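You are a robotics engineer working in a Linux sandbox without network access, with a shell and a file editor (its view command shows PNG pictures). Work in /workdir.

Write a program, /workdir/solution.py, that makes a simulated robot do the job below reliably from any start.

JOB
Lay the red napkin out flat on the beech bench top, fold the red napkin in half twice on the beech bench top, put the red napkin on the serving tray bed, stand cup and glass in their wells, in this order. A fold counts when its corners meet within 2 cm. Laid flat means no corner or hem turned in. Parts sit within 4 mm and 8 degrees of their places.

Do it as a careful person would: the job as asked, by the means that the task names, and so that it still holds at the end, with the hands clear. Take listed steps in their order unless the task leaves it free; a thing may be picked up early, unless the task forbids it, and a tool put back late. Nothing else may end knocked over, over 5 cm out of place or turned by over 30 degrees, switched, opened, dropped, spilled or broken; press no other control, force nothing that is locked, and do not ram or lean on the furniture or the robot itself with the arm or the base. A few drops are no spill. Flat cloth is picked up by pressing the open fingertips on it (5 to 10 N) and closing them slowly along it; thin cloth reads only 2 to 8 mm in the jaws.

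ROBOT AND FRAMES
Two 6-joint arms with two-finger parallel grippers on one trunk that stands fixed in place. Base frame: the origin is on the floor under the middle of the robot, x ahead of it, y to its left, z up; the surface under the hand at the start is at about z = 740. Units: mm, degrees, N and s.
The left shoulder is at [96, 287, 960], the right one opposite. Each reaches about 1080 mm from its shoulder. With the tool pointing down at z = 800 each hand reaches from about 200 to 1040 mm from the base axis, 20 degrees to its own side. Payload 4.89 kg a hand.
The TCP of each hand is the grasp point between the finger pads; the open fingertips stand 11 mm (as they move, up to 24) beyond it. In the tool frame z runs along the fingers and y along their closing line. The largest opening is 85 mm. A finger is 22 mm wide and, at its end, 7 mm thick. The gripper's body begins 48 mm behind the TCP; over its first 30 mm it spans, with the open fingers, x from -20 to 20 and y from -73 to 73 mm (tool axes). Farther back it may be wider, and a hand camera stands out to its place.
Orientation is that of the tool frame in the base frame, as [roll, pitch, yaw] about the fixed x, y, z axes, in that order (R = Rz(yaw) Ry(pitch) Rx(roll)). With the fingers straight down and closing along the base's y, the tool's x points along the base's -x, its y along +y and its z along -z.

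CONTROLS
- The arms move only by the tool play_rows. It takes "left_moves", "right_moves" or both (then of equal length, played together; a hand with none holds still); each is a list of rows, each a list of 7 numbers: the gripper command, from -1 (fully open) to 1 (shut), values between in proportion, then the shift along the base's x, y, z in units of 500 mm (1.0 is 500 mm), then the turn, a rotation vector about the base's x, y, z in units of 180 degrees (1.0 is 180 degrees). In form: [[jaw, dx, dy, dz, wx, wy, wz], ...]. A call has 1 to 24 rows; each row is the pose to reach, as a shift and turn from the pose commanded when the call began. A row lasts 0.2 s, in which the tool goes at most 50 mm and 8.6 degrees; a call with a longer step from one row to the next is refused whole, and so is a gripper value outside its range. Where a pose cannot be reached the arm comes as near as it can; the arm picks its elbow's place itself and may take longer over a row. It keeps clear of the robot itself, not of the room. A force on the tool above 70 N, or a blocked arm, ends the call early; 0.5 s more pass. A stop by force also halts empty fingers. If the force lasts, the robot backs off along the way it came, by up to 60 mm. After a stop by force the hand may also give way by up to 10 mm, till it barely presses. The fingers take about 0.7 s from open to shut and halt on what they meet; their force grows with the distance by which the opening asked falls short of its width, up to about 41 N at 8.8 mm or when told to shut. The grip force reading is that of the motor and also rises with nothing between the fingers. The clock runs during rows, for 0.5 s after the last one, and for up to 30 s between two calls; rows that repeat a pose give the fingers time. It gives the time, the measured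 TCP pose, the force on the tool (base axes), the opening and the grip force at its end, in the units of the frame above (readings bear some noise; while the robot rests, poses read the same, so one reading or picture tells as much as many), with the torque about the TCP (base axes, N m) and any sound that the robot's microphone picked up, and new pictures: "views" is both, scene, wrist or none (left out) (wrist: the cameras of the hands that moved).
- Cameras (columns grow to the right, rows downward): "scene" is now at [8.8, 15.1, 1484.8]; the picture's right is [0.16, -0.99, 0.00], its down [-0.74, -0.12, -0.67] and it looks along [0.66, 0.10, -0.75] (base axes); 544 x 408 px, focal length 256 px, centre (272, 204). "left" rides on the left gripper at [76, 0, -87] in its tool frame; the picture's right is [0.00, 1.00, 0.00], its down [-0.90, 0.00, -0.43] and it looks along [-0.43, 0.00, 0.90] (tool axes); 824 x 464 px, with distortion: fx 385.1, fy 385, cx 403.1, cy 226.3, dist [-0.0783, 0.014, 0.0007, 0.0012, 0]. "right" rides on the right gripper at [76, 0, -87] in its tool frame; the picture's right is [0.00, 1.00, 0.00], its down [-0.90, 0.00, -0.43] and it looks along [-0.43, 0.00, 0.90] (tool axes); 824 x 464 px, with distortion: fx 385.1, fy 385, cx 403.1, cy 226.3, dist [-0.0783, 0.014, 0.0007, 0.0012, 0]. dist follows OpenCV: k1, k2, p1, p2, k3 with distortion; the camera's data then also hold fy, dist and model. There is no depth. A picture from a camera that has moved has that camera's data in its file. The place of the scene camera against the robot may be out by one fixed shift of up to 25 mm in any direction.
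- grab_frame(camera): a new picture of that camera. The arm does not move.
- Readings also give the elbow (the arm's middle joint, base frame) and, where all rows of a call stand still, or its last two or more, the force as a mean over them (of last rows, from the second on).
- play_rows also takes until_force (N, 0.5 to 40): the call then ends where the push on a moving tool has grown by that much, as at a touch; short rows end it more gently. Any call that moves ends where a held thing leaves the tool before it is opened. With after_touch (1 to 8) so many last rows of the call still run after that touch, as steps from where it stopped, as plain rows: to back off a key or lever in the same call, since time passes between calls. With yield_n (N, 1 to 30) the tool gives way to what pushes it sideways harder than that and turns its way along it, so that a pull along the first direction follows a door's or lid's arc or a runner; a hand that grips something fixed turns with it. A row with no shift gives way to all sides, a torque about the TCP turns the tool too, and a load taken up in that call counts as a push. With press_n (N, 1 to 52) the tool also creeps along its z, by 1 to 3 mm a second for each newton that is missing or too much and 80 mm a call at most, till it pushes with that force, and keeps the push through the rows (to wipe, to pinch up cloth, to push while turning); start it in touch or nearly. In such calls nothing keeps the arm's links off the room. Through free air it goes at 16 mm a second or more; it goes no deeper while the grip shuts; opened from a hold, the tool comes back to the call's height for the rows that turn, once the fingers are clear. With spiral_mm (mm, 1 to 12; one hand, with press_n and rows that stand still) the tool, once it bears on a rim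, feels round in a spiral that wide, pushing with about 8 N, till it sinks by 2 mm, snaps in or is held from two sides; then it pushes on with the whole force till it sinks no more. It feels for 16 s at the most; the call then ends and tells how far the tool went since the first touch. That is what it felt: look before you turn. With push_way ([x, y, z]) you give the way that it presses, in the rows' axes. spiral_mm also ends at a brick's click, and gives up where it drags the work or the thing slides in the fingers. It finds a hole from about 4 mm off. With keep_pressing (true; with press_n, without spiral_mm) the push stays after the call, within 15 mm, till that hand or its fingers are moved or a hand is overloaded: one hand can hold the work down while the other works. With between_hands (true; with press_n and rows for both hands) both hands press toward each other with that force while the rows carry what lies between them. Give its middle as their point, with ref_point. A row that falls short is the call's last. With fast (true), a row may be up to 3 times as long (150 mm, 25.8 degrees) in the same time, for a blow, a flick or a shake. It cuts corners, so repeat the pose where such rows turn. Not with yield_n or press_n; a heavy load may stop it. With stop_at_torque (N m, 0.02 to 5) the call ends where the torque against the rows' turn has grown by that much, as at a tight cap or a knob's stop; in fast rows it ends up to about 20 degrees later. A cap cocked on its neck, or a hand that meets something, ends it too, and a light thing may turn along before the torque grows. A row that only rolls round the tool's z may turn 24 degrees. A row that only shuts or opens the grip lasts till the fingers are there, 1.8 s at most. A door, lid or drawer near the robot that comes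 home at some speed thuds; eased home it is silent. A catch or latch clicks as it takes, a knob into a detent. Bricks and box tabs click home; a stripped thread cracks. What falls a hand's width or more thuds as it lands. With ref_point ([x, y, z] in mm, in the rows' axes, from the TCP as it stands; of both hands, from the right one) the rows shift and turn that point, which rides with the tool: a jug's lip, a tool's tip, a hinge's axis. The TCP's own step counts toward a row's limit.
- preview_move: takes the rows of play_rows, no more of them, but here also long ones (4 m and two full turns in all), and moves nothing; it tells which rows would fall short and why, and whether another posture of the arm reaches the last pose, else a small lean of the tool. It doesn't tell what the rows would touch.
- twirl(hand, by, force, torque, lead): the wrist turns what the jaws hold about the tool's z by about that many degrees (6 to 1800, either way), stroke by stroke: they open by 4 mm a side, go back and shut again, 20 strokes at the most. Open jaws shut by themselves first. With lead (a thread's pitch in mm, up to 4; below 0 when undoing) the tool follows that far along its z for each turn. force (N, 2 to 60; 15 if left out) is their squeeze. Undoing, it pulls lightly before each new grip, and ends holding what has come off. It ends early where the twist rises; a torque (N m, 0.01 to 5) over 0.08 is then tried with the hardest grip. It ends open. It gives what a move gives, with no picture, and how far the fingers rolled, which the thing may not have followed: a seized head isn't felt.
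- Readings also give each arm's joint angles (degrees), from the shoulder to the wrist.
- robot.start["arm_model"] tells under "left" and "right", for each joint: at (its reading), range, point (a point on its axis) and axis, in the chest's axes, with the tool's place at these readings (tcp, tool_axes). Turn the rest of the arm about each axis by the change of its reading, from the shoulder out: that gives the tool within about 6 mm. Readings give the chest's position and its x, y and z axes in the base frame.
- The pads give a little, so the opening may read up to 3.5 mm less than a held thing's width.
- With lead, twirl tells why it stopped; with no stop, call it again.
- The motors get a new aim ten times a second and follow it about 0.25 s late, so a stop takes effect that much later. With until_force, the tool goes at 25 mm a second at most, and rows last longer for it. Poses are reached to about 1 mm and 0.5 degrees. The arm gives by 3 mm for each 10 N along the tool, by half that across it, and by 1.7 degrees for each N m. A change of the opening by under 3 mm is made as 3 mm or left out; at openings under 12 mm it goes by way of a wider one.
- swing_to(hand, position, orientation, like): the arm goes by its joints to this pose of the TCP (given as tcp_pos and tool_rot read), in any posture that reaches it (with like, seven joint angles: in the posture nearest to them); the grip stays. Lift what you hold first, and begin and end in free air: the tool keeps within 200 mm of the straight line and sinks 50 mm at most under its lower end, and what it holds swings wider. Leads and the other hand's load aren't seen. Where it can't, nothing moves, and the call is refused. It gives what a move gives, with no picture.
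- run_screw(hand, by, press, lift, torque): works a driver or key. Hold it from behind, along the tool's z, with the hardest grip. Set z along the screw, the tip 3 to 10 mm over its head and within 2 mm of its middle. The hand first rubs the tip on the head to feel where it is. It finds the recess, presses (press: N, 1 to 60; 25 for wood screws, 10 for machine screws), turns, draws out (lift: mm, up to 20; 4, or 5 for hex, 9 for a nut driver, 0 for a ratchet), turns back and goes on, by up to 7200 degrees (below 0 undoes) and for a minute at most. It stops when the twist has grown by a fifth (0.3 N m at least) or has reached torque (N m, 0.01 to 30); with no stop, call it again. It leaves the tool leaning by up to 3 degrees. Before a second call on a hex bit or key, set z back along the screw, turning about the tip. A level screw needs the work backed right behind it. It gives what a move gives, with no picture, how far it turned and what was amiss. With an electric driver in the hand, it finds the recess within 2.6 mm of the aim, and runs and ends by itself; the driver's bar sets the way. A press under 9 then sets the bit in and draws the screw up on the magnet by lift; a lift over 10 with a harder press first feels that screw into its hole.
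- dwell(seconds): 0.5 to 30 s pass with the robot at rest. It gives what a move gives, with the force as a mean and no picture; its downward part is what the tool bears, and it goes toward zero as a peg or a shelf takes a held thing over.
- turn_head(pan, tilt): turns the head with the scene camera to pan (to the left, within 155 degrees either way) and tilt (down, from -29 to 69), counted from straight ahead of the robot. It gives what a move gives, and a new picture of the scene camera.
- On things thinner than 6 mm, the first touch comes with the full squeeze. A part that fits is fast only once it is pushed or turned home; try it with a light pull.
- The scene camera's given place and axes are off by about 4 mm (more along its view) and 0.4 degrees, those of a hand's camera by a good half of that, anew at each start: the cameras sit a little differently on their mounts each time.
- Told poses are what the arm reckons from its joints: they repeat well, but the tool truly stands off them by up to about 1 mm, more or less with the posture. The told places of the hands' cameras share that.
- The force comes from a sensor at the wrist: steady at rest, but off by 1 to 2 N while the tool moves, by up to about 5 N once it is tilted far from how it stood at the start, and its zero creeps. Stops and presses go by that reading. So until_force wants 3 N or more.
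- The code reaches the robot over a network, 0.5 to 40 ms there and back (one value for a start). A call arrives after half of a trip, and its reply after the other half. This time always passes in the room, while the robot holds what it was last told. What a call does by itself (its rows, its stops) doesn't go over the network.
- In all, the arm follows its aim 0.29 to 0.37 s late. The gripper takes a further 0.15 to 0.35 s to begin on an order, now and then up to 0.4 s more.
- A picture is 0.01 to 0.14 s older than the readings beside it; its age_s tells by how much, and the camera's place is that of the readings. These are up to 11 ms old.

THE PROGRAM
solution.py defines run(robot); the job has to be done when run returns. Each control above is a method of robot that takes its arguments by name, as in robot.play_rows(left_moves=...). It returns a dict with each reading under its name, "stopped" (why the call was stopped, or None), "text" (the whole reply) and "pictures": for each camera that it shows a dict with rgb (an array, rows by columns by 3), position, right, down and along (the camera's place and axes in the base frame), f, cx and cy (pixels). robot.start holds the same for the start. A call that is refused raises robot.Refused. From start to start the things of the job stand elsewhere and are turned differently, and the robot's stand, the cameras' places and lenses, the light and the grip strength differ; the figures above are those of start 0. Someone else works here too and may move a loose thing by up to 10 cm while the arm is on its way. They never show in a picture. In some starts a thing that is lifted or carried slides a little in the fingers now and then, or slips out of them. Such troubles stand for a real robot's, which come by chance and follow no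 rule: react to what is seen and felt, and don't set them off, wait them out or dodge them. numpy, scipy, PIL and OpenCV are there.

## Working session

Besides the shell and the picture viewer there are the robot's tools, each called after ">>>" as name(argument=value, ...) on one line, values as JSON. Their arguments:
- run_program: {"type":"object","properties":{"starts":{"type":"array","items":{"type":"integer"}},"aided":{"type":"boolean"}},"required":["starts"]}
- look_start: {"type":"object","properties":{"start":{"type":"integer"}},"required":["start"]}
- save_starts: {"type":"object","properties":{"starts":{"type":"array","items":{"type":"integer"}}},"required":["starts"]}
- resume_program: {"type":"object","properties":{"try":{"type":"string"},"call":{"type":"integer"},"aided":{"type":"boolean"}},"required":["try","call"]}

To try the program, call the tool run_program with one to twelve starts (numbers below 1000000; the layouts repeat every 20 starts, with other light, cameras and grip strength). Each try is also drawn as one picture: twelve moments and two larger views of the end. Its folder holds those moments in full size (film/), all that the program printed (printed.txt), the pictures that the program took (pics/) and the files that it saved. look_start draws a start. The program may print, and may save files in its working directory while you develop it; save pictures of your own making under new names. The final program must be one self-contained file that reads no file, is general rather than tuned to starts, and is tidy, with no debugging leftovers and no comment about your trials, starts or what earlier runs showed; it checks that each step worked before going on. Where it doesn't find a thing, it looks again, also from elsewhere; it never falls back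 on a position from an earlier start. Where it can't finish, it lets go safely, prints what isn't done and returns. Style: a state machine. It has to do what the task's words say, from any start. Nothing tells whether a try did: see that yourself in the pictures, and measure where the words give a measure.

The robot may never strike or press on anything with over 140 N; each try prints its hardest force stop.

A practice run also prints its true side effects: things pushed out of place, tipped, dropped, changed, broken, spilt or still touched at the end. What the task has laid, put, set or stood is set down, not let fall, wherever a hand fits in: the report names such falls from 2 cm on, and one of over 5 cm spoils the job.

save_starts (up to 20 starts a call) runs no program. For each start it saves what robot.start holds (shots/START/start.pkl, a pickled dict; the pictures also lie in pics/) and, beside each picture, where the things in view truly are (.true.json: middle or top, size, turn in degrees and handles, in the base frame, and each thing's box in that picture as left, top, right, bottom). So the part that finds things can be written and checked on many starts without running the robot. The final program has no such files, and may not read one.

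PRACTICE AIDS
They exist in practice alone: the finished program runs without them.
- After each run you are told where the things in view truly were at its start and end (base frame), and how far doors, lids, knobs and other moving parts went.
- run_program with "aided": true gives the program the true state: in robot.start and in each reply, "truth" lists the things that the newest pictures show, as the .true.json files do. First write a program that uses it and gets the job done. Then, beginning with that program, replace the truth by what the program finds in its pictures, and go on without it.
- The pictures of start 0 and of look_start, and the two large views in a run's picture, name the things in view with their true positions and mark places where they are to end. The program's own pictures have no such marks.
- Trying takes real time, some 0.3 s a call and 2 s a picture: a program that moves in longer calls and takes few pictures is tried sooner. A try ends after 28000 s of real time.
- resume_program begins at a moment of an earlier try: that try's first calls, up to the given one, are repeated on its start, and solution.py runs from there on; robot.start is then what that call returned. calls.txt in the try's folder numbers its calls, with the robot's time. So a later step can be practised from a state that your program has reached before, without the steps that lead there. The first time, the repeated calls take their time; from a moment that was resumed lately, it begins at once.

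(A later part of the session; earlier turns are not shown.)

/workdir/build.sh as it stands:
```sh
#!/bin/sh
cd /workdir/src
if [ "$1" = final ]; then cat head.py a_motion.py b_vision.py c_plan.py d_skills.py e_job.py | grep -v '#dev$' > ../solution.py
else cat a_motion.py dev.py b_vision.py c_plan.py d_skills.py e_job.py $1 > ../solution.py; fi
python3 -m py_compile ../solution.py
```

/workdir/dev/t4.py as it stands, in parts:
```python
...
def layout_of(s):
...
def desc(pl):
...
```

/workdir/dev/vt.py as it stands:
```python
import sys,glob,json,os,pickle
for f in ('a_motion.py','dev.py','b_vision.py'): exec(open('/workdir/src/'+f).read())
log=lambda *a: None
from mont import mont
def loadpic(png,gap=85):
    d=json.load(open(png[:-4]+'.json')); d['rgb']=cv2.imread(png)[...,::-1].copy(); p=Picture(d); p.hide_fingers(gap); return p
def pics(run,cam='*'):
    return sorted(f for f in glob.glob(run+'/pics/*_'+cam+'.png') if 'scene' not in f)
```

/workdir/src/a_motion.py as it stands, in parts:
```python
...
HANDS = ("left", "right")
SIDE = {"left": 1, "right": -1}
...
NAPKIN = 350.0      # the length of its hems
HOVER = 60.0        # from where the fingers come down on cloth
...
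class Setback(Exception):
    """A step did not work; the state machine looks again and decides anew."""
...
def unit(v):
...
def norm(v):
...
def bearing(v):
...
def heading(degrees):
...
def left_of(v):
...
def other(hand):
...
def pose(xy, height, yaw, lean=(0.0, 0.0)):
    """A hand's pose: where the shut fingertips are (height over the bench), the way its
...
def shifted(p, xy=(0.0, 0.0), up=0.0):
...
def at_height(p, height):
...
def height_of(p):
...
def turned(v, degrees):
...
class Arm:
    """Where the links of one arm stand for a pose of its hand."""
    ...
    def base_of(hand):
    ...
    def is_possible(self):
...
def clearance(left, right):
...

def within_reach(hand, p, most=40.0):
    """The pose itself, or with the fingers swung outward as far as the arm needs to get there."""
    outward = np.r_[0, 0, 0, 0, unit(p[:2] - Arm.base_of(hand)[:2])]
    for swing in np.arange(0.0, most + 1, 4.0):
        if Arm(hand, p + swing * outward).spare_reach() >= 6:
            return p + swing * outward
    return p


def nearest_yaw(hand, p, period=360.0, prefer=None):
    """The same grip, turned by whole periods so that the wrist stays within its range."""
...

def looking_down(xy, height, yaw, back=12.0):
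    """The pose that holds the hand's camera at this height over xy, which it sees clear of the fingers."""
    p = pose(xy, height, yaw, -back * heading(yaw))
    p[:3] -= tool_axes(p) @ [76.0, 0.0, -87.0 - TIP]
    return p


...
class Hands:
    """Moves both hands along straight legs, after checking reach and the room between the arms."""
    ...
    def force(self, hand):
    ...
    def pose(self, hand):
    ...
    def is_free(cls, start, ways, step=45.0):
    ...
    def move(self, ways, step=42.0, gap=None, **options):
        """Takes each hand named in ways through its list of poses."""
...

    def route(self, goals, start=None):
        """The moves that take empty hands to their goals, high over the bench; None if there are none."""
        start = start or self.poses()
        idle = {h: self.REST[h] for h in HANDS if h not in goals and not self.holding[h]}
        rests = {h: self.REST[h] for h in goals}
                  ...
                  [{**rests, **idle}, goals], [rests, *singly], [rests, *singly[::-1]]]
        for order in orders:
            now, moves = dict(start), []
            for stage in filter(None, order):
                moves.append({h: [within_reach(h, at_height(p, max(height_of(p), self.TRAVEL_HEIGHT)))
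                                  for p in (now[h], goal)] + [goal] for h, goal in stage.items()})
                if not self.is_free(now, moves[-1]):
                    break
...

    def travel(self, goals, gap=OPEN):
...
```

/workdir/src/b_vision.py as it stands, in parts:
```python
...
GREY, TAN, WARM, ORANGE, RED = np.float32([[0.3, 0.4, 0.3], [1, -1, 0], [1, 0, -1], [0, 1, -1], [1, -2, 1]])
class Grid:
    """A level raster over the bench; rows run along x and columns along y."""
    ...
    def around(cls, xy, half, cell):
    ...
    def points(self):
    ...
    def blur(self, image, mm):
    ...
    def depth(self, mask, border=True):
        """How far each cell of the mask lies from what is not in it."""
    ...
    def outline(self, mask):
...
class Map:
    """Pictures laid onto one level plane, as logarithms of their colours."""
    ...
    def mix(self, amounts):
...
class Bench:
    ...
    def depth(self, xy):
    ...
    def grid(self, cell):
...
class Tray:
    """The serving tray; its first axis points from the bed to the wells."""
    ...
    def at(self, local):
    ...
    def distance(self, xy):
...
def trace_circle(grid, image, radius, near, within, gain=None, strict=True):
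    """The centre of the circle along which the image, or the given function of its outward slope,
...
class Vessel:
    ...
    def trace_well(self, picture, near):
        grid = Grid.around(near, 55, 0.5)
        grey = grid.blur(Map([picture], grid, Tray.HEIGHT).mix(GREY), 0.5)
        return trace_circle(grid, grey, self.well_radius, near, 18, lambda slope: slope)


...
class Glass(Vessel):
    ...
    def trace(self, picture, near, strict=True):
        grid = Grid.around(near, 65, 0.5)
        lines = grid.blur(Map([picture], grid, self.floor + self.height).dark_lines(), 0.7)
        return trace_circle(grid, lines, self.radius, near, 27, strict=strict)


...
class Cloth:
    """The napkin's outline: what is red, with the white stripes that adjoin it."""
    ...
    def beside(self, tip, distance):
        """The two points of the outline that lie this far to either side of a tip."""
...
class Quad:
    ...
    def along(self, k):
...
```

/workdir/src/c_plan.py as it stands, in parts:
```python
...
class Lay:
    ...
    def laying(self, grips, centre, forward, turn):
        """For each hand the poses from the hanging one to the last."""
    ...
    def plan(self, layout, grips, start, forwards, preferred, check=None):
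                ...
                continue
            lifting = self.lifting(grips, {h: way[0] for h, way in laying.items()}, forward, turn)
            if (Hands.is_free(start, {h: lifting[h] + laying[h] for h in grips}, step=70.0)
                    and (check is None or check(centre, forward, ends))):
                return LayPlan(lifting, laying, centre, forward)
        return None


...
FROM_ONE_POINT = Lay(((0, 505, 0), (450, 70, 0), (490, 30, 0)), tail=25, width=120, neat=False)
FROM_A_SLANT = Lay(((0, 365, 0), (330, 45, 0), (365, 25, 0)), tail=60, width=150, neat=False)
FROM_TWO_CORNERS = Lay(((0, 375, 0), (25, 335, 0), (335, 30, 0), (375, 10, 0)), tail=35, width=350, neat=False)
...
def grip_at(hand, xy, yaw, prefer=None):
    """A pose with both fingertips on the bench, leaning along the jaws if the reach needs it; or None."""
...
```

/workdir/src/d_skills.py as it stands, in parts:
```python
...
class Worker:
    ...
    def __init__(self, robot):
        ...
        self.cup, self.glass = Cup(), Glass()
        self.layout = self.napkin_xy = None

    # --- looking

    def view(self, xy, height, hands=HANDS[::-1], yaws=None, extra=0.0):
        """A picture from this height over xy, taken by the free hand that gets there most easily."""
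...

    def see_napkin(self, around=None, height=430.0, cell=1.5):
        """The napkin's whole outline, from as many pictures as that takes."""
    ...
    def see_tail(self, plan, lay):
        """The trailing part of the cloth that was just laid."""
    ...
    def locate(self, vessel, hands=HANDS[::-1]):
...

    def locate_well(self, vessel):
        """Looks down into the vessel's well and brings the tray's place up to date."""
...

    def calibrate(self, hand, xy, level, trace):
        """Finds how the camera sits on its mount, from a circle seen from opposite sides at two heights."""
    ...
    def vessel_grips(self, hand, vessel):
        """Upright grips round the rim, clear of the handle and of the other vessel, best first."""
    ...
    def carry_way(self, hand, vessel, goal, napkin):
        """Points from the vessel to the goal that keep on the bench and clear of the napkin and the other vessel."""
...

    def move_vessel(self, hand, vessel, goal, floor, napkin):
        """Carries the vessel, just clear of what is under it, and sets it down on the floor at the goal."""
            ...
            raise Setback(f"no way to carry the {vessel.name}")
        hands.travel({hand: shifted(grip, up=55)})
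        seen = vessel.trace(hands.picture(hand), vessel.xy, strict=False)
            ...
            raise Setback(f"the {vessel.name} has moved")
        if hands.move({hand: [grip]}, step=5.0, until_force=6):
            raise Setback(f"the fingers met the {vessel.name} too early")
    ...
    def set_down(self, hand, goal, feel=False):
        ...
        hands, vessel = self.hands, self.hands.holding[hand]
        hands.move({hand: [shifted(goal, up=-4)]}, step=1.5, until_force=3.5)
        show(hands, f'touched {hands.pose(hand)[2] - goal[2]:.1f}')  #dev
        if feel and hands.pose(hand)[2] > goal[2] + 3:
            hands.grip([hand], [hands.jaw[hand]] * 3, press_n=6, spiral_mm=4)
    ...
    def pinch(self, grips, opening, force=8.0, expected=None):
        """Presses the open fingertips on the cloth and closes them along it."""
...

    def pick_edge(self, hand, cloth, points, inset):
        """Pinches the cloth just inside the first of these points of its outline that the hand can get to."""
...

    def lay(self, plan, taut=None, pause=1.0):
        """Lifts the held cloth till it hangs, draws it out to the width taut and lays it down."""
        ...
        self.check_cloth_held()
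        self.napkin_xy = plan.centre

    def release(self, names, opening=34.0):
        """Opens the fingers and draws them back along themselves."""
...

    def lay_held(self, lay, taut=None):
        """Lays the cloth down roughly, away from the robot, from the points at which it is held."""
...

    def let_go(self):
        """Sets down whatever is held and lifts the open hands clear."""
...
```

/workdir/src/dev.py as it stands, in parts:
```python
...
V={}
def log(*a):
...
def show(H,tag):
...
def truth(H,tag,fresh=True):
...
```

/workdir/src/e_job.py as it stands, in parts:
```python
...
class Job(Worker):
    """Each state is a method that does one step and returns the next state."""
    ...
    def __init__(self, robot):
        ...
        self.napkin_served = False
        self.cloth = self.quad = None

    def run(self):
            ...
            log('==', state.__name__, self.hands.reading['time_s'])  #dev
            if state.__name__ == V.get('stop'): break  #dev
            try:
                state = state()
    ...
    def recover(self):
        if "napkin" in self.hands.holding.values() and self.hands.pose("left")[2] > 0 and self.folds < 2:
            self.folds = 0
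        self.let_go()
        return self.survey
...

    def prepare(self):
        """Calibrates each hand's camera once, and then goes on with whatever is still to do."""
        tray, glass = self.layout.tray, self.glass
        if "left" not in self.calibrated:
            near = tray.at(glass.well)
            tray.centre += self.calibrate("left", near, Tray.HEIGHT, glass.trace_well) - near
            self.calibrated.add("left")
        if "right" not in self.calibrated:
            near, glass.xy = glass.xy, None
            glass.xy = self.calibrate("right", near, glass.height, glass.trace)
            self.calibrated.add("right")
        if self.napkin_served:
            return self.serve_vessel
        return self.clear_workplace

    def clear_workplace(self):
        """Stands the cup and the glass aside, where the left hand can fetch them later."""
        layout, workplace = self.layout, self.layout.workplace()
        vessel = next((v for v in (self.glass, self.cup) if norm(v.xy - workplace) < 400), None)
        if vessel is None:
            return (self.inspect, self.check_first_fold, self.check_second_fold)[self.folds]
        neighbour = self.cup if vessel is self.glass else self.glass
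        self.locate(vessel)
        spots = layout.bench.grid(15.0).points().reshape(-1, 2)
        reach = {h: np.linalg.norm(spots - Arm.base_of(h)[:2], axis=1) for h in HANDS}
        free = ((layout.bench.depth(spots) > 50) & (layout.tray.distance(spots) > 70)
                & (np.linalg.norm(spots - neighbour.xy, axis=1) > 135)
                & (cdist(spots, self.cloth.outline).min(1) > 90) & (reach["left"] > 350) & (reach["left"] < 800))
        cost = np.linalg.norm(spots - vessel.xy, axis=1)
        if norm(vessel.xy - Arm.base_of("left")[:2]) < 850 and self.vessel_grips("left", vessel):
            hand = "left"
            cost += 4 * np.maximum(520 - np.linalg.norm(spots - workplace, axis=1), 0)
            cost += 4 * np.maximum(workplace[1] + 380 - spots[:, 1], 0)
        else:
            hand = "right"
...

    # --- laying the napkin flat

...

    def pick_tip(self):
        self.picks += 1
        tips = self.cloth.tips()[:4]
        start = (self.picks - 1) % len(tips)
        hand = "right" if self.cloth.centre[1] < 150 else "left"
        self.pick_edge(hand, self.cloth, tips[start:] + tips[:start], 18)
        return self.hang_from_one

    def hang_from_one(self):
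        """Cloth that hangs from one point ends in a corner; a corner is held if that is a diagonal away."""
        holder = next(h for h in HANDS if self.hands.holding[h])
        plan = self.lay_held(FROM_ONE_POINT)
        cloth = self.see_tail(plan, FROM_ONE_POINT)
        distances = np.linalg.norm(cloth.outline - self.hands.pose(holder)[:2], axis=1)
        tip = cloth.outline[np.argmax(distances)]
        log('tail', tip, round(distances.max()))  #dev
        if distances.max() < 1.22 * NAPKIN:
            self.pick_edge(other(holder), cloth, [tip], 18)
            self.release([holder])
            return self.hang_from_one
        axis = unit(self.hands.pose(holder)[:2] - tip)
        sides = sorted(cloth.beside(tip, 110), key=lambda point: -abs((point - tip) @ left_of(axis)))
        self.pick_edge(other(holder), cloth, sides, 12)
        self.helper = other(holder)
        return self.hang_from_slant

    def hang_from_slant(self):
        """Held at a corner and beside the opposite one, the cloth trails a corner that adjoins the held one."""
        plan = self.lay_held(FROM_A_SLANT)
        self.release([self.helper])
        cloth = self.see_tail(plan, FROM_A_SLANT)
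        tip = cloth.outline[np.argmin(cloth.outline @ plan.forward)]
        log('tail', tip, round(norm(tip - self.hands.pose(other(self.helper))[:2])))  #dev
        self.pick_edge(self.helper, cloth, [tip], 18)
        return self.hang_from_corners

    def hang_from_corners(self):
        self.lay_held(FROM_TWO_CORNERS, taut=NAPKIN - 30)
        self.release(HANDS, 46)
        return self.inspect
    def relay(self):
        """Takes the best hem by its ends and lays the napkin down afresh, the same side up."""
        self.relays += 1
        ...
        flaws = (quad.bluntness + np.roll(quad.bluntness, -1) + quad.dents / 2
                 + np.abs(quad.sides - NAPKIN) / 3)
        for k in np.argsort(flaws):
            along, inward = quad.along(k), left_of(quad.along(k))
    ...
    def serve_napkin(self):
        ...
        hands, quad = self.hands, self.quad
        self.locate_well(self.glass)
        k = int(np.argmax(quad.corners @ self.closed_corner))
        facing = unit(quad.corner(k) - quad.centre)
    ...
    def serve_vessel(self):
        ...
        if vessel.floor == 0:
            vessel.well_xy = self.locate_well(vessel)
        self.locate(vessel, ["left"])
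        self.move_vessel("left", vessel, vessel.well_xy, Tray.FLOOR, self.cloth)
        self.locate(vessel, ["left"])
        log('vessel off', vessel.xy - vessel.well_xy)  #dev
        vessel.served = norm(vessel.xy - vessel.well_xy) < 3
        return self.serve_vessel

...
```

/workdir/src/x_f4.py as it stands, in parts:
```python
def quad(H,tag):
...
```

View /workdir/dev/m.png

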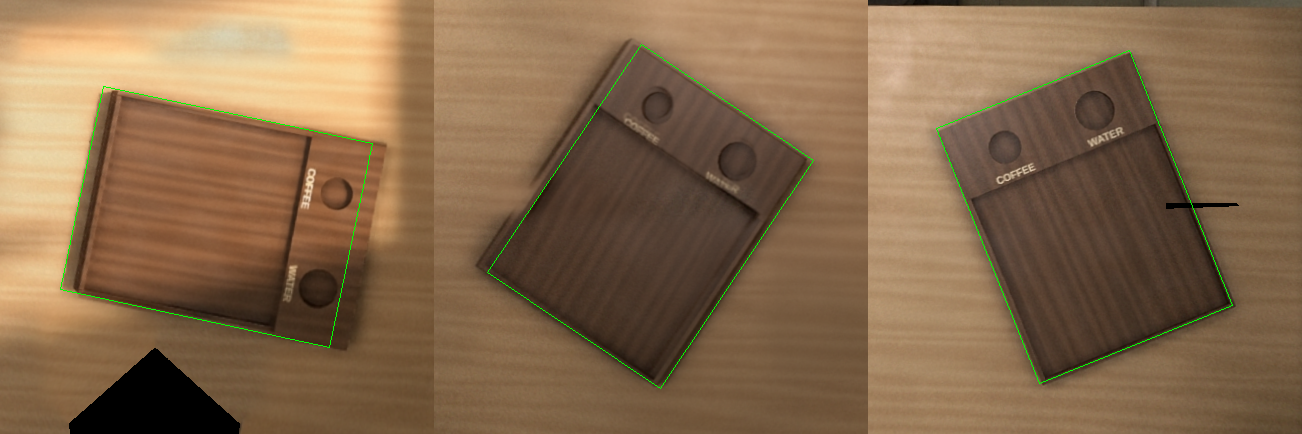

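```bash
cd /workdir/src; python3 - <<'E'
import re
def sub(f,a,b):
    s=open(f).read(); assert s.count(a)==1,(f,a,s.count(a)); open(f,'w').write(s.replace(a,b))
# ---- motion
sub('a_motion.py','''def within_reach(hand''','''def room_beside(hand, p, poses):
    """The clearance between the arms with this hand at p and the other one where poses has it."""
    return clearance(**{**poses, hand: p})


def within_reach(hand''')
sub('a_motion.py','''def looking_down(xy, height, yaw, back=12.0):
    """The pose that holds the hand's camera at this height over xy, which it sees clear of the fingers."""''','''def looking_down(xy, height, yaw, back=12.0):
    """The pose that holds the hand's camera at this height over xy, with the fingers swung back out of its view."""''')
sub('a_motion.py','''        for order in orders:
            now, moves = dict(start), []
            for stage in filter(None, order):
                moves.append({h: [within_reach(h, at_height(p, max(height_of(p), self.TRAVEL_HEIGHT)))
                                  for p in (now[h], goal)] + [goal] for h, goal in stage.items()})
''','''        for bend, order in itertools.product((None, 0, 1), orders):
            now, moves = dict(start), []
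            for stage in filter(None, order):
                moves.append({h: self.overhead(h, now[h], goal, bend) for h, goal in stage.items()})
''')
sub('a_motion.py','''    def route(self, goals, start=None):''','''    def overhead(self, hand, first, last, bend):
        """Up, across and down; with a bend, the arm swings round at its first or its last reach."""
        ends = [at_height(p, max(height_of(p), self.TRAVEL_HEIGHT)) for p in (first, last)]
        if bend is not None:
            base, via = Arm.base_of(hand)[:2], np.mean(ends, axis=0)
            via[:2] = base + norm(ends[bend][:2] - base) * unit(ends[1 - bend][:2] - base)
            ends.insert(1, via)
        return [within_reach(hand, p) for p in ends] + [last]

    def route(self, goals, start=None):''')
# ---- vision
sub('b_vision.py','''        grid = Grid.around(near, 55, 0.5)
        grey = grid.blur(Map([picture], grid, Tray.HEIGHT).mix(GREY), 0.5)
        return trace_circle(grid, grey, self.well_radius, near, 18, lambda slope: slope)''','''        grid = Grid.around(near, 65, 0.5)
        grey = grid.blur(Map([picture], grid, Tray.HEIGHT).mix(GREY), 0.5)
        return trace_circle(grid, grey, self.well_radius, near, 28, lambda slope: slope)''')
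# ---- plan
sub('c_plan.py','''            lifting = self.lifting(grips, {h: way[0] for h, way in laying.items()}, forward, turn)
            if (Hands.is_free(start, {h: lifting[h] + laying[h] for h in grips}, step=70.0)
                    and (check is None or check(centre, forward, ends))):
''','''            if check and not check(centre, forward, ends):
                continue
            lifting = self.lifting(grips, {h: way[0] for h, way in laying.items()}, forward, turn)
            if Hands.is_free(start, {h: lifting[h] + laying[h] for h in grips}, step=70.0):
''')
# ---- skills
s=open('d_skills.py').read()
a=s.index('    def view(self'); b=s.index('    def see_napkin')
s=s[:a]+'''    def view(self, xy, height, hands=HANDS[::-1]):
        """A picture of xy from this height, taken by the free hand that gets most easily straight over it."""
        poses, options = self.hands.poses(), []
        stances = [(0, 0, 12), (0, 0, 0), (0, 0, 24), (12, 0, 0), (24, 0, -12), (36, 0, -24),
                   (0, 20, 12), (0, -20, 12), (12, 30, 0), (12, -30, 0)]
        for h in (h for h in hands if not self.hands.holding[h]):
            for yaw, (ahead, aside, back) in itertools.product(np.arange(-180, 180, 30), stances):
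                over = xy - height * turned(np.tan(np.radians([ahead, aside])), yaw)
                p = nearest_yaw(h, looking_down(over, height, yaw, back), prefer=poses[h][3])
                if Arm(h, p).is_possible() and (not self.hands.holding[other(h)] or room_beside(h, p, poses) > 25):
                    cost = (norm(p[:3] - poses[h][:3]) + 5 * abs(p[3] - poses[h][3]) + 400 * hands.index(h)
                            + 20 * abs(back + ahead - 12) + 50 * np.hypot(ahead, aside))
                    options.append((cost, h, p))
        for _, h, p in sorted(options, key=lambda option: option[0])[:40]:
            if self.hands.route({h: p}) is not None:
                self.hands.travel({h: p})
                return self.hands.picture(h)
        raise Setback("no place to look from")

'''+s[b:]
a=s.index('    def locate_well(self'); b=s.index('    def calibrate')
s=s[:a]+'''    def locate_tray(self):
        """Looks down into the empty wells and brings the tray's place up to date."""
        tray, vessels = self.layout.tray, [v for v in self.layout.vessels if v.floor == 0]
        local = np.array([v.well for v in vessels])
        picture = self.view(tray.at(local.mean(0)), 250.0, ["left"])
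        found = [v.trace_well(picture, tray.at(v.well)) for v in vessels]
        if any(xy is None for xy in found) or abs(norm(found[0] - found[-1]) - norm(local[0] - local[-1])) > 4:
            raise Setback("the tray is not where it was")
        yaw = bearing(found[0] - found[1]) - bearing(local[0] - local[1]) if len(found) > 1 else tray.yaw
        self.layout.tray = Tray(np.mean(found, axis=0) - turned(local.mean(0), yaw), yaw)
        log('tray', self.layout.tray.centre, round(yaw, 1), found)  #dev

'''+s[b:]
a=s.index('    def move_vessel(self'); b=s.index('        hands.travel({hand: shifted(grip, up=55)})')
s=s[:a]+'''    def move_vessel(self, hand, vessel, way, floor):
        """Carries the vessel, just clear of what is under it, and sets it down on the floor at the way's end."""
        hands, goal = self.hands, way[-1]
        grip = next((p for p in self.vessel_grips(hand, vessel)
                     if hands.route({hand: shifted(p, up=55)}) is not None), None)
        if grip is None:
            raise Setback(f"no grip on the {vessel.name}")
'''+s[b:]
open('d_skills.py','w').write(s)
sub('d_skills.py','''        hands.move({hand: [shifted(goal, up=-4)]}, step=1.5, until_force=3.5)
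        show(hands, f'touched {hands.pose(hand)[2] - goal[2]:.1f}')  #dev
''','''        carrying = hands.force(hand)[2]
        for _ in range(4):
            touched = hands.move({hand: [shifted(goal, up=-4)]}, step=2.5, until_force=4)
            show(hands, f'touched {touched} {hands.pose(hand)[2] - goal[2]:.1f} carrying {carrying}')  #dev
            if not touched or hands.pose(hand)[2] < goal[2] + 1 or hands.force(hand)[2] > carrying + 2.5:
                break
''')
sub('d_skills.py','''        if hands.move({hand: [grip]}, step=5.0, until_force=6):''','''        if hands.move({hand: [grip]}, step=5.0, until_force=8):''')
s=open('d_skills.py').read()
a=s.index('    def pick_edge(self'); b=s.index('    def lay(self')
s=s[:a]+'''    def edge_grips(self, hand, xy, outward, poses, room=Hands.ROOM):
        """The grips that close along this direction at xy and keep clear of a hand that holds the cloth."""
        grips = [grip_at(hand, xy, bearing(outward) + turn) for turn in (90, -90)]
        grips = [p for p in grips if p is not None and (other(hand) not in poses or room_beside(hand, p, poses) > room)]
        return sorted(grips, key=lambda p: abs(p[3] - Arm(hand, p).azimuth) + 5 * norm(p[4:]))

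    def pick_edge(self, hand, cloth, points, inset):
        """Pinches the cloth just inside the first of these points of its outline that the hand can get to."""
        holders = {h: p for h, p in self.hands.poses().items() if self.hands.holding[h]}
        for point, twist in itertools.product(points, (0, 30, -30)):
            outward = cloth.outward(point)
            for grip in self.edge_grips(hand, point - inset * outward, turned(outward, twist), holders):
                if self.hands.route({hand: at_height(grip, HOVER)}) is not None:
                    return self.pinch({hand: grip}, 46)
        raise Setback("no edge of the napkin is within reach")

'''+s[b:]
a=s.index('    def lay_held(self'); b=s.index('    def let_go')
s=s[:a]+'''    def lay_held(self, lay, picker=None, taut=None):
        """Lays the cloth down roughly, from the points at which it is held, so that the picker gets at its tail."""
        grips = {h: p for h, p in self.hands.poses().items() if self.hands.holding[h]}
        if len(grips) == 1:
            self.hands.travel({other(*grips): Hands.REST[other(*grips)]})
        poses = self.hands.poses()
        line = bearing(poses["left"][:2] - poses["right"][:2])

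        def tail_is_free(centre, forward, ends):
            tails = centre - lay.half * forward + np.outer([-50, 50], left_of(forward))
            return all(self.edge_grips(picker, tail, -forward, ends, 30) for tail in tails)

        for check in [tail_is_free] * bool(picker) + [None]:
            plan = lay.plan(self.layout, grips, poses, [line + 90, line - 90] * (len(grips) - 1),
                            [-20 * SIDE.get(picker, 0)], check)
            if plan:
                log('lay', plan.centre, round(bearing(plan.forward)), check is not None)  #dev
                self.lay(plan, taut)
                truth(self.hands, 'laid')  #dev
                return plan
        raise Setback("no room to lay the napkin down")

'''+s[b:]
open('d_skills.py','w').write(s)
sub('d_skills.py','''        self.napkin_xy = plan.centre

''','''        self.napkin_xy, self.laid_toward = plan.centre, plan.forward

''')
sub('d_skills.py','''        self.layout = self.napkin_xy = None
''','''        self.layout = self.napkin_xy = None
        self.laid_toward = np.zeros(2)
''')
# ---- job
s=open('e_job.py').read()
a=s.index('    def prepare(self'); b=s.index('    # --- laying the napkin flat')
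s=s[:a]+'''    def prepare(self):
        """Calibrates each hand's camera once, and then goes on with whatever is still to do."""
        glass = self.glass
        if "left" not in self.calibrated:
            try:
                self.locate_tray()
            except Setback:
                self.layout.tray = Tray(self.layout.tray.centre, self.layout.tray.yaw + 180)
                self.locate_tray()
            self.calibrate("left", self.layout.tray.at(glass.well), Tray.HEIGHT, glass.trace_well)
            self.calibrated.add("left")
        if "right" not in self.calibrated:
            near, glass.xy = glass.xy, None
            glass.xy = self.calibrate("right", near, glass.height, glass.trace)
            self.calibrated.add("right")
        if self.napkin_served:
            return self.serve_vessel
        return self.clear_workplace

    def clear_workplace(self):
        """Stands the cup and the glass aside, where the left hand can fetch them later."""
        in_the_way = [v for v in self.layout.vessels if norm(v.xy - self.layout.workplace()) < 400]
        if not in_the_way:
            return (self.inspect, self.check_first_fold, self.check_second_fold)[self.folds]
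        for vessel in sorted(in_the_way, key=lambda v: norm(v.xy - Arm.base_of("left")[:2])):
            self.locate(vessel)
            for hand in HANDS:
                way = self.parking_way(hand, vessel, self.cloth)
                if way is not None:
                    self.move_vessel(hand, vessel, way, 0.0)
                    return self.clear_workplace
        raise Setback("no way to stand the cup and the glass aside")

'''+s[b:]
a=s.index('    def pick_tip(self'); b=s.index('    def hang_from_corners')
s=s[:a]+'''    def pick_tip(self):
        self.picks += 1
        tips = self.cloth.tips()[:4]
        start = (self.picks - 1) % len(tips)
        self.holder, self.holds_corner = "right" if self.cloth.centre[1] < 150 else "left", False
        self.pick_edge(self.holder, self.cloth, tips[start:] + tips[:start], 18)
        return self.hang_from_one

    def hang_from_one(self):
        """Cloth that hangs from one point ends in a corner; a corner is held if that is a diagonal away."""
        picker = other(self.holder)
        cloth = self.see_tail(self.lay_held(FROM_ONE_POINT, picker), FROM_ONE_POINT)
        held = self.hands.pose(self.holder)[:2]
        tip = cloth.outline[np.argmax(np.linalg.norm(cloth.outline - held, axis=1))]
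        log('tail', tip, round(norm(tip - held)))  #dev
        if norm(tip - held) > (1.08 if self.holds_corner else 1.15) * NAPKIN:
            across = left_of(unit(held - tip))
            self.pick_edge(picker, cloth, sorted(cloth.beside(tip, 110), key=lambda xy: -abs((xy - tip) @ across)), 12)
            return self.hang_from_slant
        if norm(tip - held) < 0.85 * NAPKIN:
            self.release([self.holder])
        self.pick_edge(picker, cloth, [tip], 18)
        if self.hands.holding[self.holder]:
            self.release([self.holder])
        self.holder, self.holds_corner = picker, True
        return self.hang_from_one

    def hang_from_slant(self):
        """Held at a corner and beside the opposite one, the cloth trails a corner that adjoins the held one."""
        picker = other(self.holder)
        plan = self.lay_held(FROM_A_SLANT, picker)
        self.release([picker])
        cloth = self.see_tail(plan, FROM_A_SLANT)
        tip = cloth.outline[np.argmin(cloth.outline @ plan.forward)]
        log('tail', tip, round(norm(tip - self.hands.pose(self.holder)[:2])))  #dev
        self.pick_edge(picker, cloth, [tip], 18)
        return self.hang_from_corners

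'''+s[b:]
open('e_job.py','w').write(s)
sub('e_job.py','''                 + np.abs(quad.sides - NAPKIN) / 3)''','''                 + np.abs(quad.sides - NAPKIN) / 3)
        flaws -= [20 * left_of(quad.along(k)) @ self.laid_toward for k in range(4)]''')
sub('e_job.py','''"""Takes the best hem by its ends and lays''','''"""Takes the best hem by its ends, rather the one that trailed last, and lays''')
sub('e_job.py','''        self.cloth = self.quad = None
''','''        self.cloth = self.quad = self.holder = self.spine = self.closed_corner = None
        self.holds_corner = False
''')
sub('e_job.py','''        self.locate_well(self.glass)
''','''        self.locate_tray()
''')
sub('e_job.py','''            vessel.well_xy = self.locate_well(vessel)
        self.locate(vessel, ["left"])
        self.move_vessel("left", vessel, vessel.well_xy, Tray.FLOOR, self.cloth)
        self.locate(vessel, ["left"])
        log('vessel off', vessel.xy - vessel.well_xy)  #dev
        vessel.served = norm(vessel.xy - vessel.well_xy) < 3
''','''            self.locate_tray()
        well = self.layout.tray.at(vessel.well)
        self.locate(vessel, ["left"])
        way = self.carry_way("left", vessel, well, self.cloth)
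        if way is None:
            raise Setback(f"no way to carry the {vessel.name}")
        self.move_vessel("left", vessel, way, Tray.FLOOR)
        self.locate(vessel, ["left"])
        log('vessel off', vessel.xy - well)  #dev
        vessel.served = norm(vessel.xy - well) < 3
''')
sub('e_job.py','''        if "napkin" in self.hands.holding.values() and self.hands.pose("left")[2] > 0 and self.folds < 2:
            self.folds = 0
''','''        if "napkin" in self.hands.holding.values() and self.folds < 2:
            self.folds = 0
''')
sub('e_job.py','''            if state.__name__ == V.get('stop'): break  #dev
''','''            if state.__name__ == V.get('stop') or self.hands.reading['time_s'] > V.get('limit', 2000) or setbacks > V.get('setbacks', 99): break  #dev
''')
sub('d_skills.py','''    def move_vessel(self''','''    def parking_way(self, hand, vessel, napkin):
        """A way for the left hand to a free spot off the workplace, or for the right hand to hand it over."""
        layout, workplace = self.layout, self.layout.workplace()
        neighbour = self.cup if vessel is self.glass else self.glass
        spots = layout.bench.grid(30.0).points().reshape(-1, 2)
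        free = ((layout.bench.depth(spots) > 50) & (layout.tray.distance(spots) > 70)
                & (np.linalg.norm(spots - neighbour.xy, axis=1) > 135) & (cdist(spots, napkin.outline).min(1) > 90))
        for h in {hand, "left"}:
            free &= np.abs(np.linalg.norm(spots - Arm.base_of(h)[:2], axis=1) - 575) < 225
        cost = np.linalg.norm(spots - vessel.xy, axis=1)
        if hand == "left":
            cost += 4 * np.maximum(520 - np.linalg.norm(spots - workplace, axis=1), 0)
            cost += 4 * np.maximum(workplace[1] + 380 - spots[:, 1], 0)
        if norm(vessel.xy - Arm.base_of(hand)[:2]) > 850 or not self.vessel_grips(hand, vessel):
            return None
        ways = (self.carry_way(hand, vessel, spot, napkin) for spot in spots[free][np.argsort(cost[free])[:12]])
        return next((way for way in ways if way is not None), None)

    def move_vessel(self''')
E
cd ..; ./build.sh; cat dev/t4.py | head -60
```

```text
from vt import *
import vt,time
exec(open('/workdir/src/c_plan.py').read())
def layout_of(s):
    th={}
    for g in glob.glob(f'/workdir/shots/{s}/pics/*.true.json'):
        t=json.load(open(g)); t=t['things'] if isinstance(t,dict) else t
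        for x in t: th[x['name']]=x
    b=Bench.__new__(Bench); bt=np.array(th['beech bench top']['top'][:2]); b.low=bt-[395,595]; b.high=bt+[395,595]
    return Layout(b,Tray(th['serving tray']['centre'][:2],th['serving tray']['yaw']+90),[]),th
def desc(pl):
    if pl is None: return 'NONE'
    return f"c{pl.centre.astype(int).tolist()} d{bearing(pl.forward):.0f} lean{max(norm(p[4:]) for w in pl.laying.values() for p in w):.0f}"
def fw(g): a=bearing(g['left'][:2]-g['right'][:2]); return [a+90,a-90]
if __name__=='__main__':
  for s in range(20):
    t0=time.time(); L,th=layout_of(s); W=L.workplace(); out=[s,W.astype(int)]
    def best(a,b,lay,pref,forwards=None,check=None):
        for g in pairs_of_grips(a,b):
            pl=lay.plan(L,g,g,forwards or fw(g),pref,check)
            if pl: return pl,g
        return None,None
    pl,g=best(W+[-163,159],W+[-163,-159],FROM_A_HEM,[180,0],[180]); out+=['| hem near',desc(pl)]
    pl,g=best(W+[163,159],W+[163,-159],FROM_A_HEM,[180,0],[0]); out+=['far',desc(pl)]
    def f2pts(c,d): return c+d*70,c-d*47
    chk=lambda c,d,e: len(pairs_of_grips(*f2pts(c,d)))>0
    pl,g=best(W+[161,0],W-[161,0],FIRST_FOLD,[90],None,chk); out+=['| f1',desc(pl)]
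    if pl:
        c,d=pl.centre,pl.forward
        p2,g=best(*f2pts(c,d),SECOND_FOLD,[0,180]); out+=['| f2',desc(p2), round(clearance(*g.values())) if g else None]
    print(*out,round(time.time()-t0,1),flush=True)
```

```bash
cd /workdir/dev; cat > t5.py <<'E'
# kinematic mock: tests planning of the rough lays, views and parking in all layouts
from t4 import *
for f in ('d_skills.py','e_job.py'): exec(open('/workdir/src/'+f).read())
import vt
truth=show=lambda *a,**k: None
LOG=[]
def log(*a): LOG.append(a)
class Mock:
    class Refused(Exception): pass
    def __init__(s):
        s.state={'time_s':0.}
        for h,p in (('left',[653.4,440.3,1040.]),('right',[551.3,-101.3,1076.9])):
            s.state.update({h+'_tcp_pos':np.array(p),h+'_tool_rot':[180.,0,180.],h+'_finger_gap':85.,h+'_force':[0,0,0]})
        s.start=dict(s.state)
    def play_rows(s,**k):
        for h in HANDS:
            if h+'_moves' in k:
                r=np.array(k[h+'_moves']); n=len(r)
                st=np.linalg.norm(np.diff(np.vstack([np.zeros(3),r[:,1:4]]),axis=0),axis=1).max()*500
                if st>50: raise s.Refused(f'step {st}')
                r=r[-1]
                s.state[h+'_tcp_pos']=s.state[h+'_tcp_pos']+r[1:4]*500
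                R=Rotation.from_rotvec(r[4:]*np.pi)*Rotation.from_euler('xyz',s.state[h+'_tool_rot'],degrees=True)
                s.state[h+'_tool_rot']=R.as_euler('xyz',degrees=True); s.state[h+'_finger_gap']=max(2.,(1-r[0])*42.5)
        s.state['time_s']+=0.2*n+0.5
        return dict(s.state,stopped=None)
    def dwell(s,seconds): return dict(s.state,stopped=None)
class FakeCloth:
    def __init__(s,o): s.o=o
    def outward(s,p): return s.o
def mk(s):
    L,th=layout_of(s); J=Job(Mock()); J.layout=L; J.hands.picture=lambda h:(h,J.hands.pose(h)); J.confirm=lambda *a:None
    return J,th
if __name__=='__main__':
  for s in map(int,sys.argv[1:]):
    t0=time.time(); J,th=mk(s); out=[s]; H=J.hands
    try:
        tip=np.array(th['red napkin']['own_corners'][0][:2]); J.holder='right'
        J.pick_edge('right',FakeCloth(heading(120)),[tip],18)
        for k in range(2):
            pk=other(J.holder); pl=J.lay_held(FROM_ONE_POINT,pk); out+=['|',desc(pl),LOG[-1][-1]]
            aim=pl.centre-(FROM_ONE_POINT.half-70)*pl.forward; h,p=J.view(aim,430.); out+=['v',round(norm(p[4:]))]
            tail=pl.centre-(FROM_ONE_POINT.half-20)*pl.forward
            if k==0 or s%2:
                J.pick_edge(pk,FakeCloth(-pl.forward),[tail],18); J.release([J.holder]); J.holder=pk
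            if k==1 and s%2:
                pk=other(J.holder); pl=J.lay_held(FROM_ONE_POINT,pk); tail=pl.centre-(FROM_ONE_POINT.half-20)*pl.forward
        sd=left_of(pl.forward); 
        J.pick_edge(pk,FakeCloth(sd),[tail+100*pl.forward+45*sd],12)
        pl=J.lay_held(FROM_A_SLANT,pk); out+=['| slant',desc(pl),LOG[-1][-1]]; J.release([pk])
        aim=pl.centre-(FROM_A_SLANT.half-70)*pl.forward; h,p=J.view(aim,430.); out+=['v',round(norm(p[4:]))]
        J.pick_edge(pk,FakeCloth(-pl.forward),[pl.centre-(FROM_A_SLANT.half-30)*pl.forward],18)
        pl=J.lay_held(FROM_TWO_CORNERS,taut=320); out+=['| two',desc(pl)]
    except Setback as e: out+=['SETBACK',e]
    print(*out,'t',round(H.reading['time_s']),'cpu',round(time.time()-t0,1),flush=True)
E
(python3 t5.py 0 1 2 3 4 5 6 7 8 9 > o1.txt 2>&1 & python3 t5.py 10 11 12 13 14 15 16 17 18 19 > o2.txt 2>&1; wait); cat o1.txt o2.txt
```

```text
0 | c[745, -55] d-30 lean4 True v 12 | c[745, -25] d30 lean8 True v 12 | slant c[685, -25] d15 lean0 True v 12 | two c[685, -25] d0 lean0 t 85 cpu 2.4
1 | c[595, -125] d-15 lean0 True v 12 | c[595, -125] d15 lean0 True v 12 | slant c[595, -125] d-15 lean0 True v 12 | two c[595, -125] d0 lean0 t 111 cpu 2.6
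2 | c[695, -5] d-30 lean0 True v 12 | c[695, -5] d30 lean0 True v 12 | slant c[635, -5] d15 lean0 True v 12 | two c[635, -5] d0 lean0 t 85 cpu 2.2
3 | c[655, -105] d-30 lean0 True v 12 | c[655, -75] d15 lean4 True v 12 | slant c[595, -105] d-15 lean0 True v 12 | two c[595, -105] d0 lean0 t 113 cpu 2.6
4 | c[695, -5] d-30 lean0 True v 12 | c[695, -5] d30 lean0 True v 12 | slant c[635, -5] d15 lean0 True v 12 | two c[635, -5] d0 lean0 t 85 cpu 2.2
5 | c[675, -25] d-15 lean0 True v 12 | c[645, -25] d30 lean0 True v 12 | slant c[585, -25] d-15 lean0 True v 12 | two c[585, -25] d0 lean0 t 111 cpu 2.5
6 | c[655, -5] d-30 lean0 True v 12 | c[655, -5] d30 lean0 True v 12 | slant c[595, -5] d15 lean0 True v 12 | two c[595, -5] d0 lean0 t 84 cpu 2.2
7 | c[625, -5] d-15 lean0 True v 12 | c[625, -5] d15 lean0 True v 12 | slant c[595, -5] d-15 lean0 True v 12 | two c[595, -5] d0 lean0 t 110 cpu 2.6
8 | c[595, -265] d-15 lean0 True v 12 SETBACK no edge of the napkin is within reach t 22 cpu 1.7
9 | c[625, -5] d-15 lean0 True v 12 | c[625, -5] d15 lean0 True v 12 | slant c[595, -5] d-15 lean0 True v 12 | two c[595, -5] d0 lean0 t 110 cpu 2.6
10 | c[745, -175] d-30 lean0 True v 12 | c[745, -115] d30 lean20 True v 12 | slant c[685, -175] d15 lean0 True v 12 | two c[685, -175] d0 lean0 t 92 cpu 2.5
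11 | c[595, -135] d-15 lean0 True v 12 | c[595, -135] d15 lean0 True v 12 | slant c[595, -135] d-15 lean0 True v 12 | two c[595, -135] d0 lean0 t 111 cpu 2.7
12 | c[655, -145] d-30 lean0 True v 12 | c[655, -85] d30 lean8 True v 12 | slant c[595, -145] d15 lean0 True v 12 | two c[595, -145] d0 lean0 t 91 cpu 2.2
13 | c[625, -55] d-15 lean0 True v 12 | c[625, -55] d15 lean0 True v 12 | slant c[595, -55] d-15 lean0 True v 12 | two c[595, -55] d0 lean0 t 111 cpu 2.4
14 | c[625, -145] d-15 lean0 True v 12 | c[625, -115] d15 lean4 True v 12 | slant c[595, -145] d0 lean0 True v 12 | two c[595, -145] d0 lean0 t 85 cpu 2.2
15 | c[605, -85] d-30 lean0 True v 12 | c[605, -85] d15 lean0 True v 12 | slant c[605, -85] d-15 lean0 True v 12 | two c[605, -85] d0 lean0 t 111 cpu 2.5
16 | c[695, -35] d-30 lean0 True v 12 | c[695, -5] d30 lean0 True v 12 | slant c[635, -35] d15 lean0 True v 12 | two c[635, -35] d0 lean0 t 85 cpu 2.3
17 | c[695, -105] d-30 lean0 True v 12 | c[695, -75] d30 lean8 True v 12 | slant c[635, -105] d-15 lean0 True v 12 | two c[635, -105] d0 lean0 t 111 cpu 2.7
18 | c[625, -155] d-15 lean0 True v 12 | c[625, -125] d15 lean4 True v 12 | slant c[595, -155] d0 lean0 True v 12 | two c[595, -155] d0 lean0 t 85 cpu 2.3
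19 | c[695, -5] d-30 lean0 True v 12 | c[695, -5] d30 lean0 True v 12 | slant c[635, -5] d-15 lean0 True v 12 | two c[635, -5] d0 lean0 t 109 cpu 2.6
```

```bash
cd /workdir/dev; cat > t6.py <<'E'
from t5 import *
for holder in HANDS:
  for s in (8,10,12,18):
    J,th=mk(s); H=J.hands; pk=other(holder)
    W=J.layout.workplace()
    J.pick_edge(holder,FakeCloth(heading(120)),[W+[-100,0]],18)
    pl=J.lay_held(FROM_ONE_POINT,pk); 
    aim=pl.centre-(FROM_ONE_POINT.half-70)*pl.forward; h,p=J.view(aim,430.)
    tail=pl.centre-(FROM_ONE_POINT.half-20)*pl.forward; sd=left_of(pl.forward); P=H.poses(); res=[]
    for xy,o in ((tail+18*pl.forward,-pl.forward),(tail+100*pl.forward+33*sd,sd),(tail+100*pl.forward-33*sd,-sd)):
        for t in (90,-90):
            g=grip_at(pk,xy,bearing(o)+t)
            res.append(None if g is None else (round(room_beside(pk,g,P)),round(room_beside(pk,at_height(g,60),P)),round(room_beside(pk,at_height(g,120),P)),H.route({pk:at_height(g,HOVER)}) is not None))
    print(holder,s,desc(pl),res)
E
python3 t6.py
```

```text
left 8 c[565, -235] d15 lean12 [(235, 227, 212, True), (235, 227, 232, True), (166, 159, 149, True), (164, 164, 164, True), (181, 182, 193, True), (112, 115, 131, True)]
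left 10 c[745, -115] d30 lean20 [(227, 220, 215, True), (227, 220, 226, True), (103, 106, 94, True), (161, 161, 162, True), (173, 175, 190, True), (104, 109, 132, True)]
left 12 c[655, -85] d30 lean8 [(249, 240, 213, True), (249, 240, 243, True), (124, 124, 115, True), (179, 179, 179, True), (189, 190, 201, True), (124, 124, 139, True)]
left 18 c[625, -125] d15 lean4 [(202, 176, 148, True), (202, 199, 199, True), None, (153, 153, 154, True), (177, 177, 177, True), None]
right 8 c[595, -265] d-15 lean0 [(119, 63, 13, False), (119, 63, 13, False), (140, 98, 59, True), (142, 98, 59, True), (125, 72, 25, True), (125, 72, 25, True)]
right 10 c[745, -175] d-30 lean0 [(134, 123, 123, True), (134, 123, 98, True), None, (167, 159, 157, True), (120, 101, 98, True), None]
right 12 c[655, -145] d-30 lean0 [(183, 151, 130, True), (183, 151, 130, True), None, (170, 171, 164, True), (153, 125, 102, True), None]
right 18 c[625, -155] d-15 lean0 [(118, 76, 46, True), (118, 76, 46, True), (140, 117, 90, True), (152, 121, 98, True), (117, 74, 45, True), (117, 74, 45, True)]
```

```bash
cd /workdir/src; python3 - <<'E'
def sub(f,a,b):
    s=open(f).read(); assert s.count(a)==1,(f,a,s.count(a)); open(f,'w').write(s.replace(a,b))
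sub('d_skills.py','''        grips = [p for p in grips if p is not None and (other(hand) not in poses or room_beside(hand, p, poses) > room)]
''','''        grips = [p for p in grips if p is not None and (other(hand) not in poses or all(
            room_beside(hand, at_height(p, z), poses) > room for z in (0, Hands.TRAVEL_HEIGHT)))]
''')
E
cd ../dev; python3 t5.py 8 18 14; cat > t7.py <<'E'
from t5 import *
for s in range(20):
    J,th=mk(s); H=J.hands; L=J.layout; L.vessels=(J.cup,J.glass); out=[s]
    c=th['orange demitasse cup']; J.cup.handle=c['yaw']+180; J.cup.xy=np.array(c['centre'][:2])-9*heading(c['yaw']+180); J.glass.xy=np.array(th['small water glass']['centre'][:2],float)
    n=np.array(th['red napkin']['centre'][:2]); cl=Cloth.__new__(Cloth); cl.grid=L.bench.grid(3.); cl.mask=np.linalg.norm((cl.grid.points()-n)/[150,125],axis=-1)<1; cl.outline=cl.grid.outline(cl.mask); J.cloth=cl
    J.locate=lambda v,h=None: J.view(v.xy,250.)
    def mv(hand,v,way,floor):
        g=J.vessel_grips(hand,v); assert any(H.route({hand:shifted(p,up=55)}) is not None for p in g)
        out.append(f'{hand[0]}:{v.name}{v.xy.astype(int).tolist()}>{way[-1].astype(int).tolist()}'); v.xy=way[-1]
    J.move_vessel=mv
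    try:
        for k in range(7):
            if J.clear_workplace()!=J.clear_workplace: break
        cl.mask=np.abs((cl.grid.points()-L.tray.at(Tray.BED))@L.tray.axes.T).max(-1)<92
        for v in L.vessels:
            w=J.carry_way('left',v,L.tray.at(v.well),cl); out.append('NOWAY' if w is None else round(np.linalg.norm(np.diff(w,axis=0),axis=1).sum())); v.xy=L.tray.at(v.well)
    except Setback as e: out+=['SETBACK',e]
    print(*out,flush=True)
E
python3 t7.py
```

```text
8 | c[595, -265] d-30 lean0 True v 12 | c[595, -265] d15 lean20 True v 12 | slant c[595, -265] d0 lean0 True v 12 | two c[595, -265] d0 lean0 t 85 cpu 2.4
18 | c[595, -155] d-30 lean0 True v 12 | c[625, -125] d15 lean4 True v 12 | slant c[595, -155] d0 lean0 True v 12 | two c[595, -155] d0 lean0 t 85 cpu 2.3
14 | c[595, -145] d-30 lean0 True v 12 | c[625, -115] d15 lean4 True v 12 | slant c[595, -145] d0 lean0 True v 12 | two c[595, -145] d0 lean0 t 85 cpu 2.2
0 l:cup[545, -111]>[545, 545] l:glass[605, -230]>[665, 635] 814 NOWAY
1 l:cup[431, -229]>[735, 385] l:glass[412, -319]>[405, 505] 357 160
2 l:cup[562, -134]>[855, 485] l:glass[570, -237]>[825, 635] 155 1101
3 l:cup[466, -148]>[445, 465] l:glass[535, -236]>[835, 435] 126 229
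4 l:cup[558, -46]>[495, 575] l:glass[626, -195]>[855, 395] 370 1125
5 l:cup[484, -78]>[475, 495] l:glass[536, -266]>[565, 615] 453 461
6 l:cup[497, -227]>[475, 515] r:glass[579, -336]>[505, -235] l:glass[505, -235]>[745, 545] 223 237
7 l:cup[479, -46]>[845, 455] l:glass[496, -167]>[755, 605] 203 980
8 l:cup[436, -255]>[375, 255] r:glass[407, -362]>[405, -285] l:glass[405, -285]>[765, 285] 119 288
9 l:cup[477, -174]>[845, 535] l:glass[481, -285]>[395, 655] 784 142
10 r:cup[671, -220]>[605, -145] l:cup[605, -145]>[575, 335] r:glass[581, -387]>[545, -205] l:glass[545, -205]>[545, 485] 191 475
11 l:cup[338, -204]>[495, 455] r:glass[443, -357]>[405, -295] l:glass[405, -295]>[825, 335] 258 496
12 l:cup[472, -260]>[475, 375] r:glass[538, -422]>[475, -255] l:glass[475, -255]>[595, 465] 310 254
13 l:cup[424, -145]>[425, 445] l:glass[453, -289]>[515, 565] 277 305
14 l:cup[398, -259]>[425, 465] r:glass[532, -431]>[425, -285] l:glass[425, -285]>[785, 405] 201 320
15 l:cup[489, -219]>[425, 475] l:glass[484, -314]>[815, 445] NOWAY NOWAY
16 l:cup[593, -150]>[495, 495] l:glass[557, -263]>[615, 585] 266 279
17 l:cup[551, -108]>[525, 405] r:glass[628, -297]>[555, -195] l:glass[555, -195]>[615, 525] 510 NOWAY
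18 l:cup[393, -226]>[635, 425] r:glass[504, -379]>[395, -295] l:glass[395, -295]>[845, 305] 214 310
19 l:cup[547, -100]>[495, 495] l:glass[574, -212]>[555, 645] NOWAY 487
```

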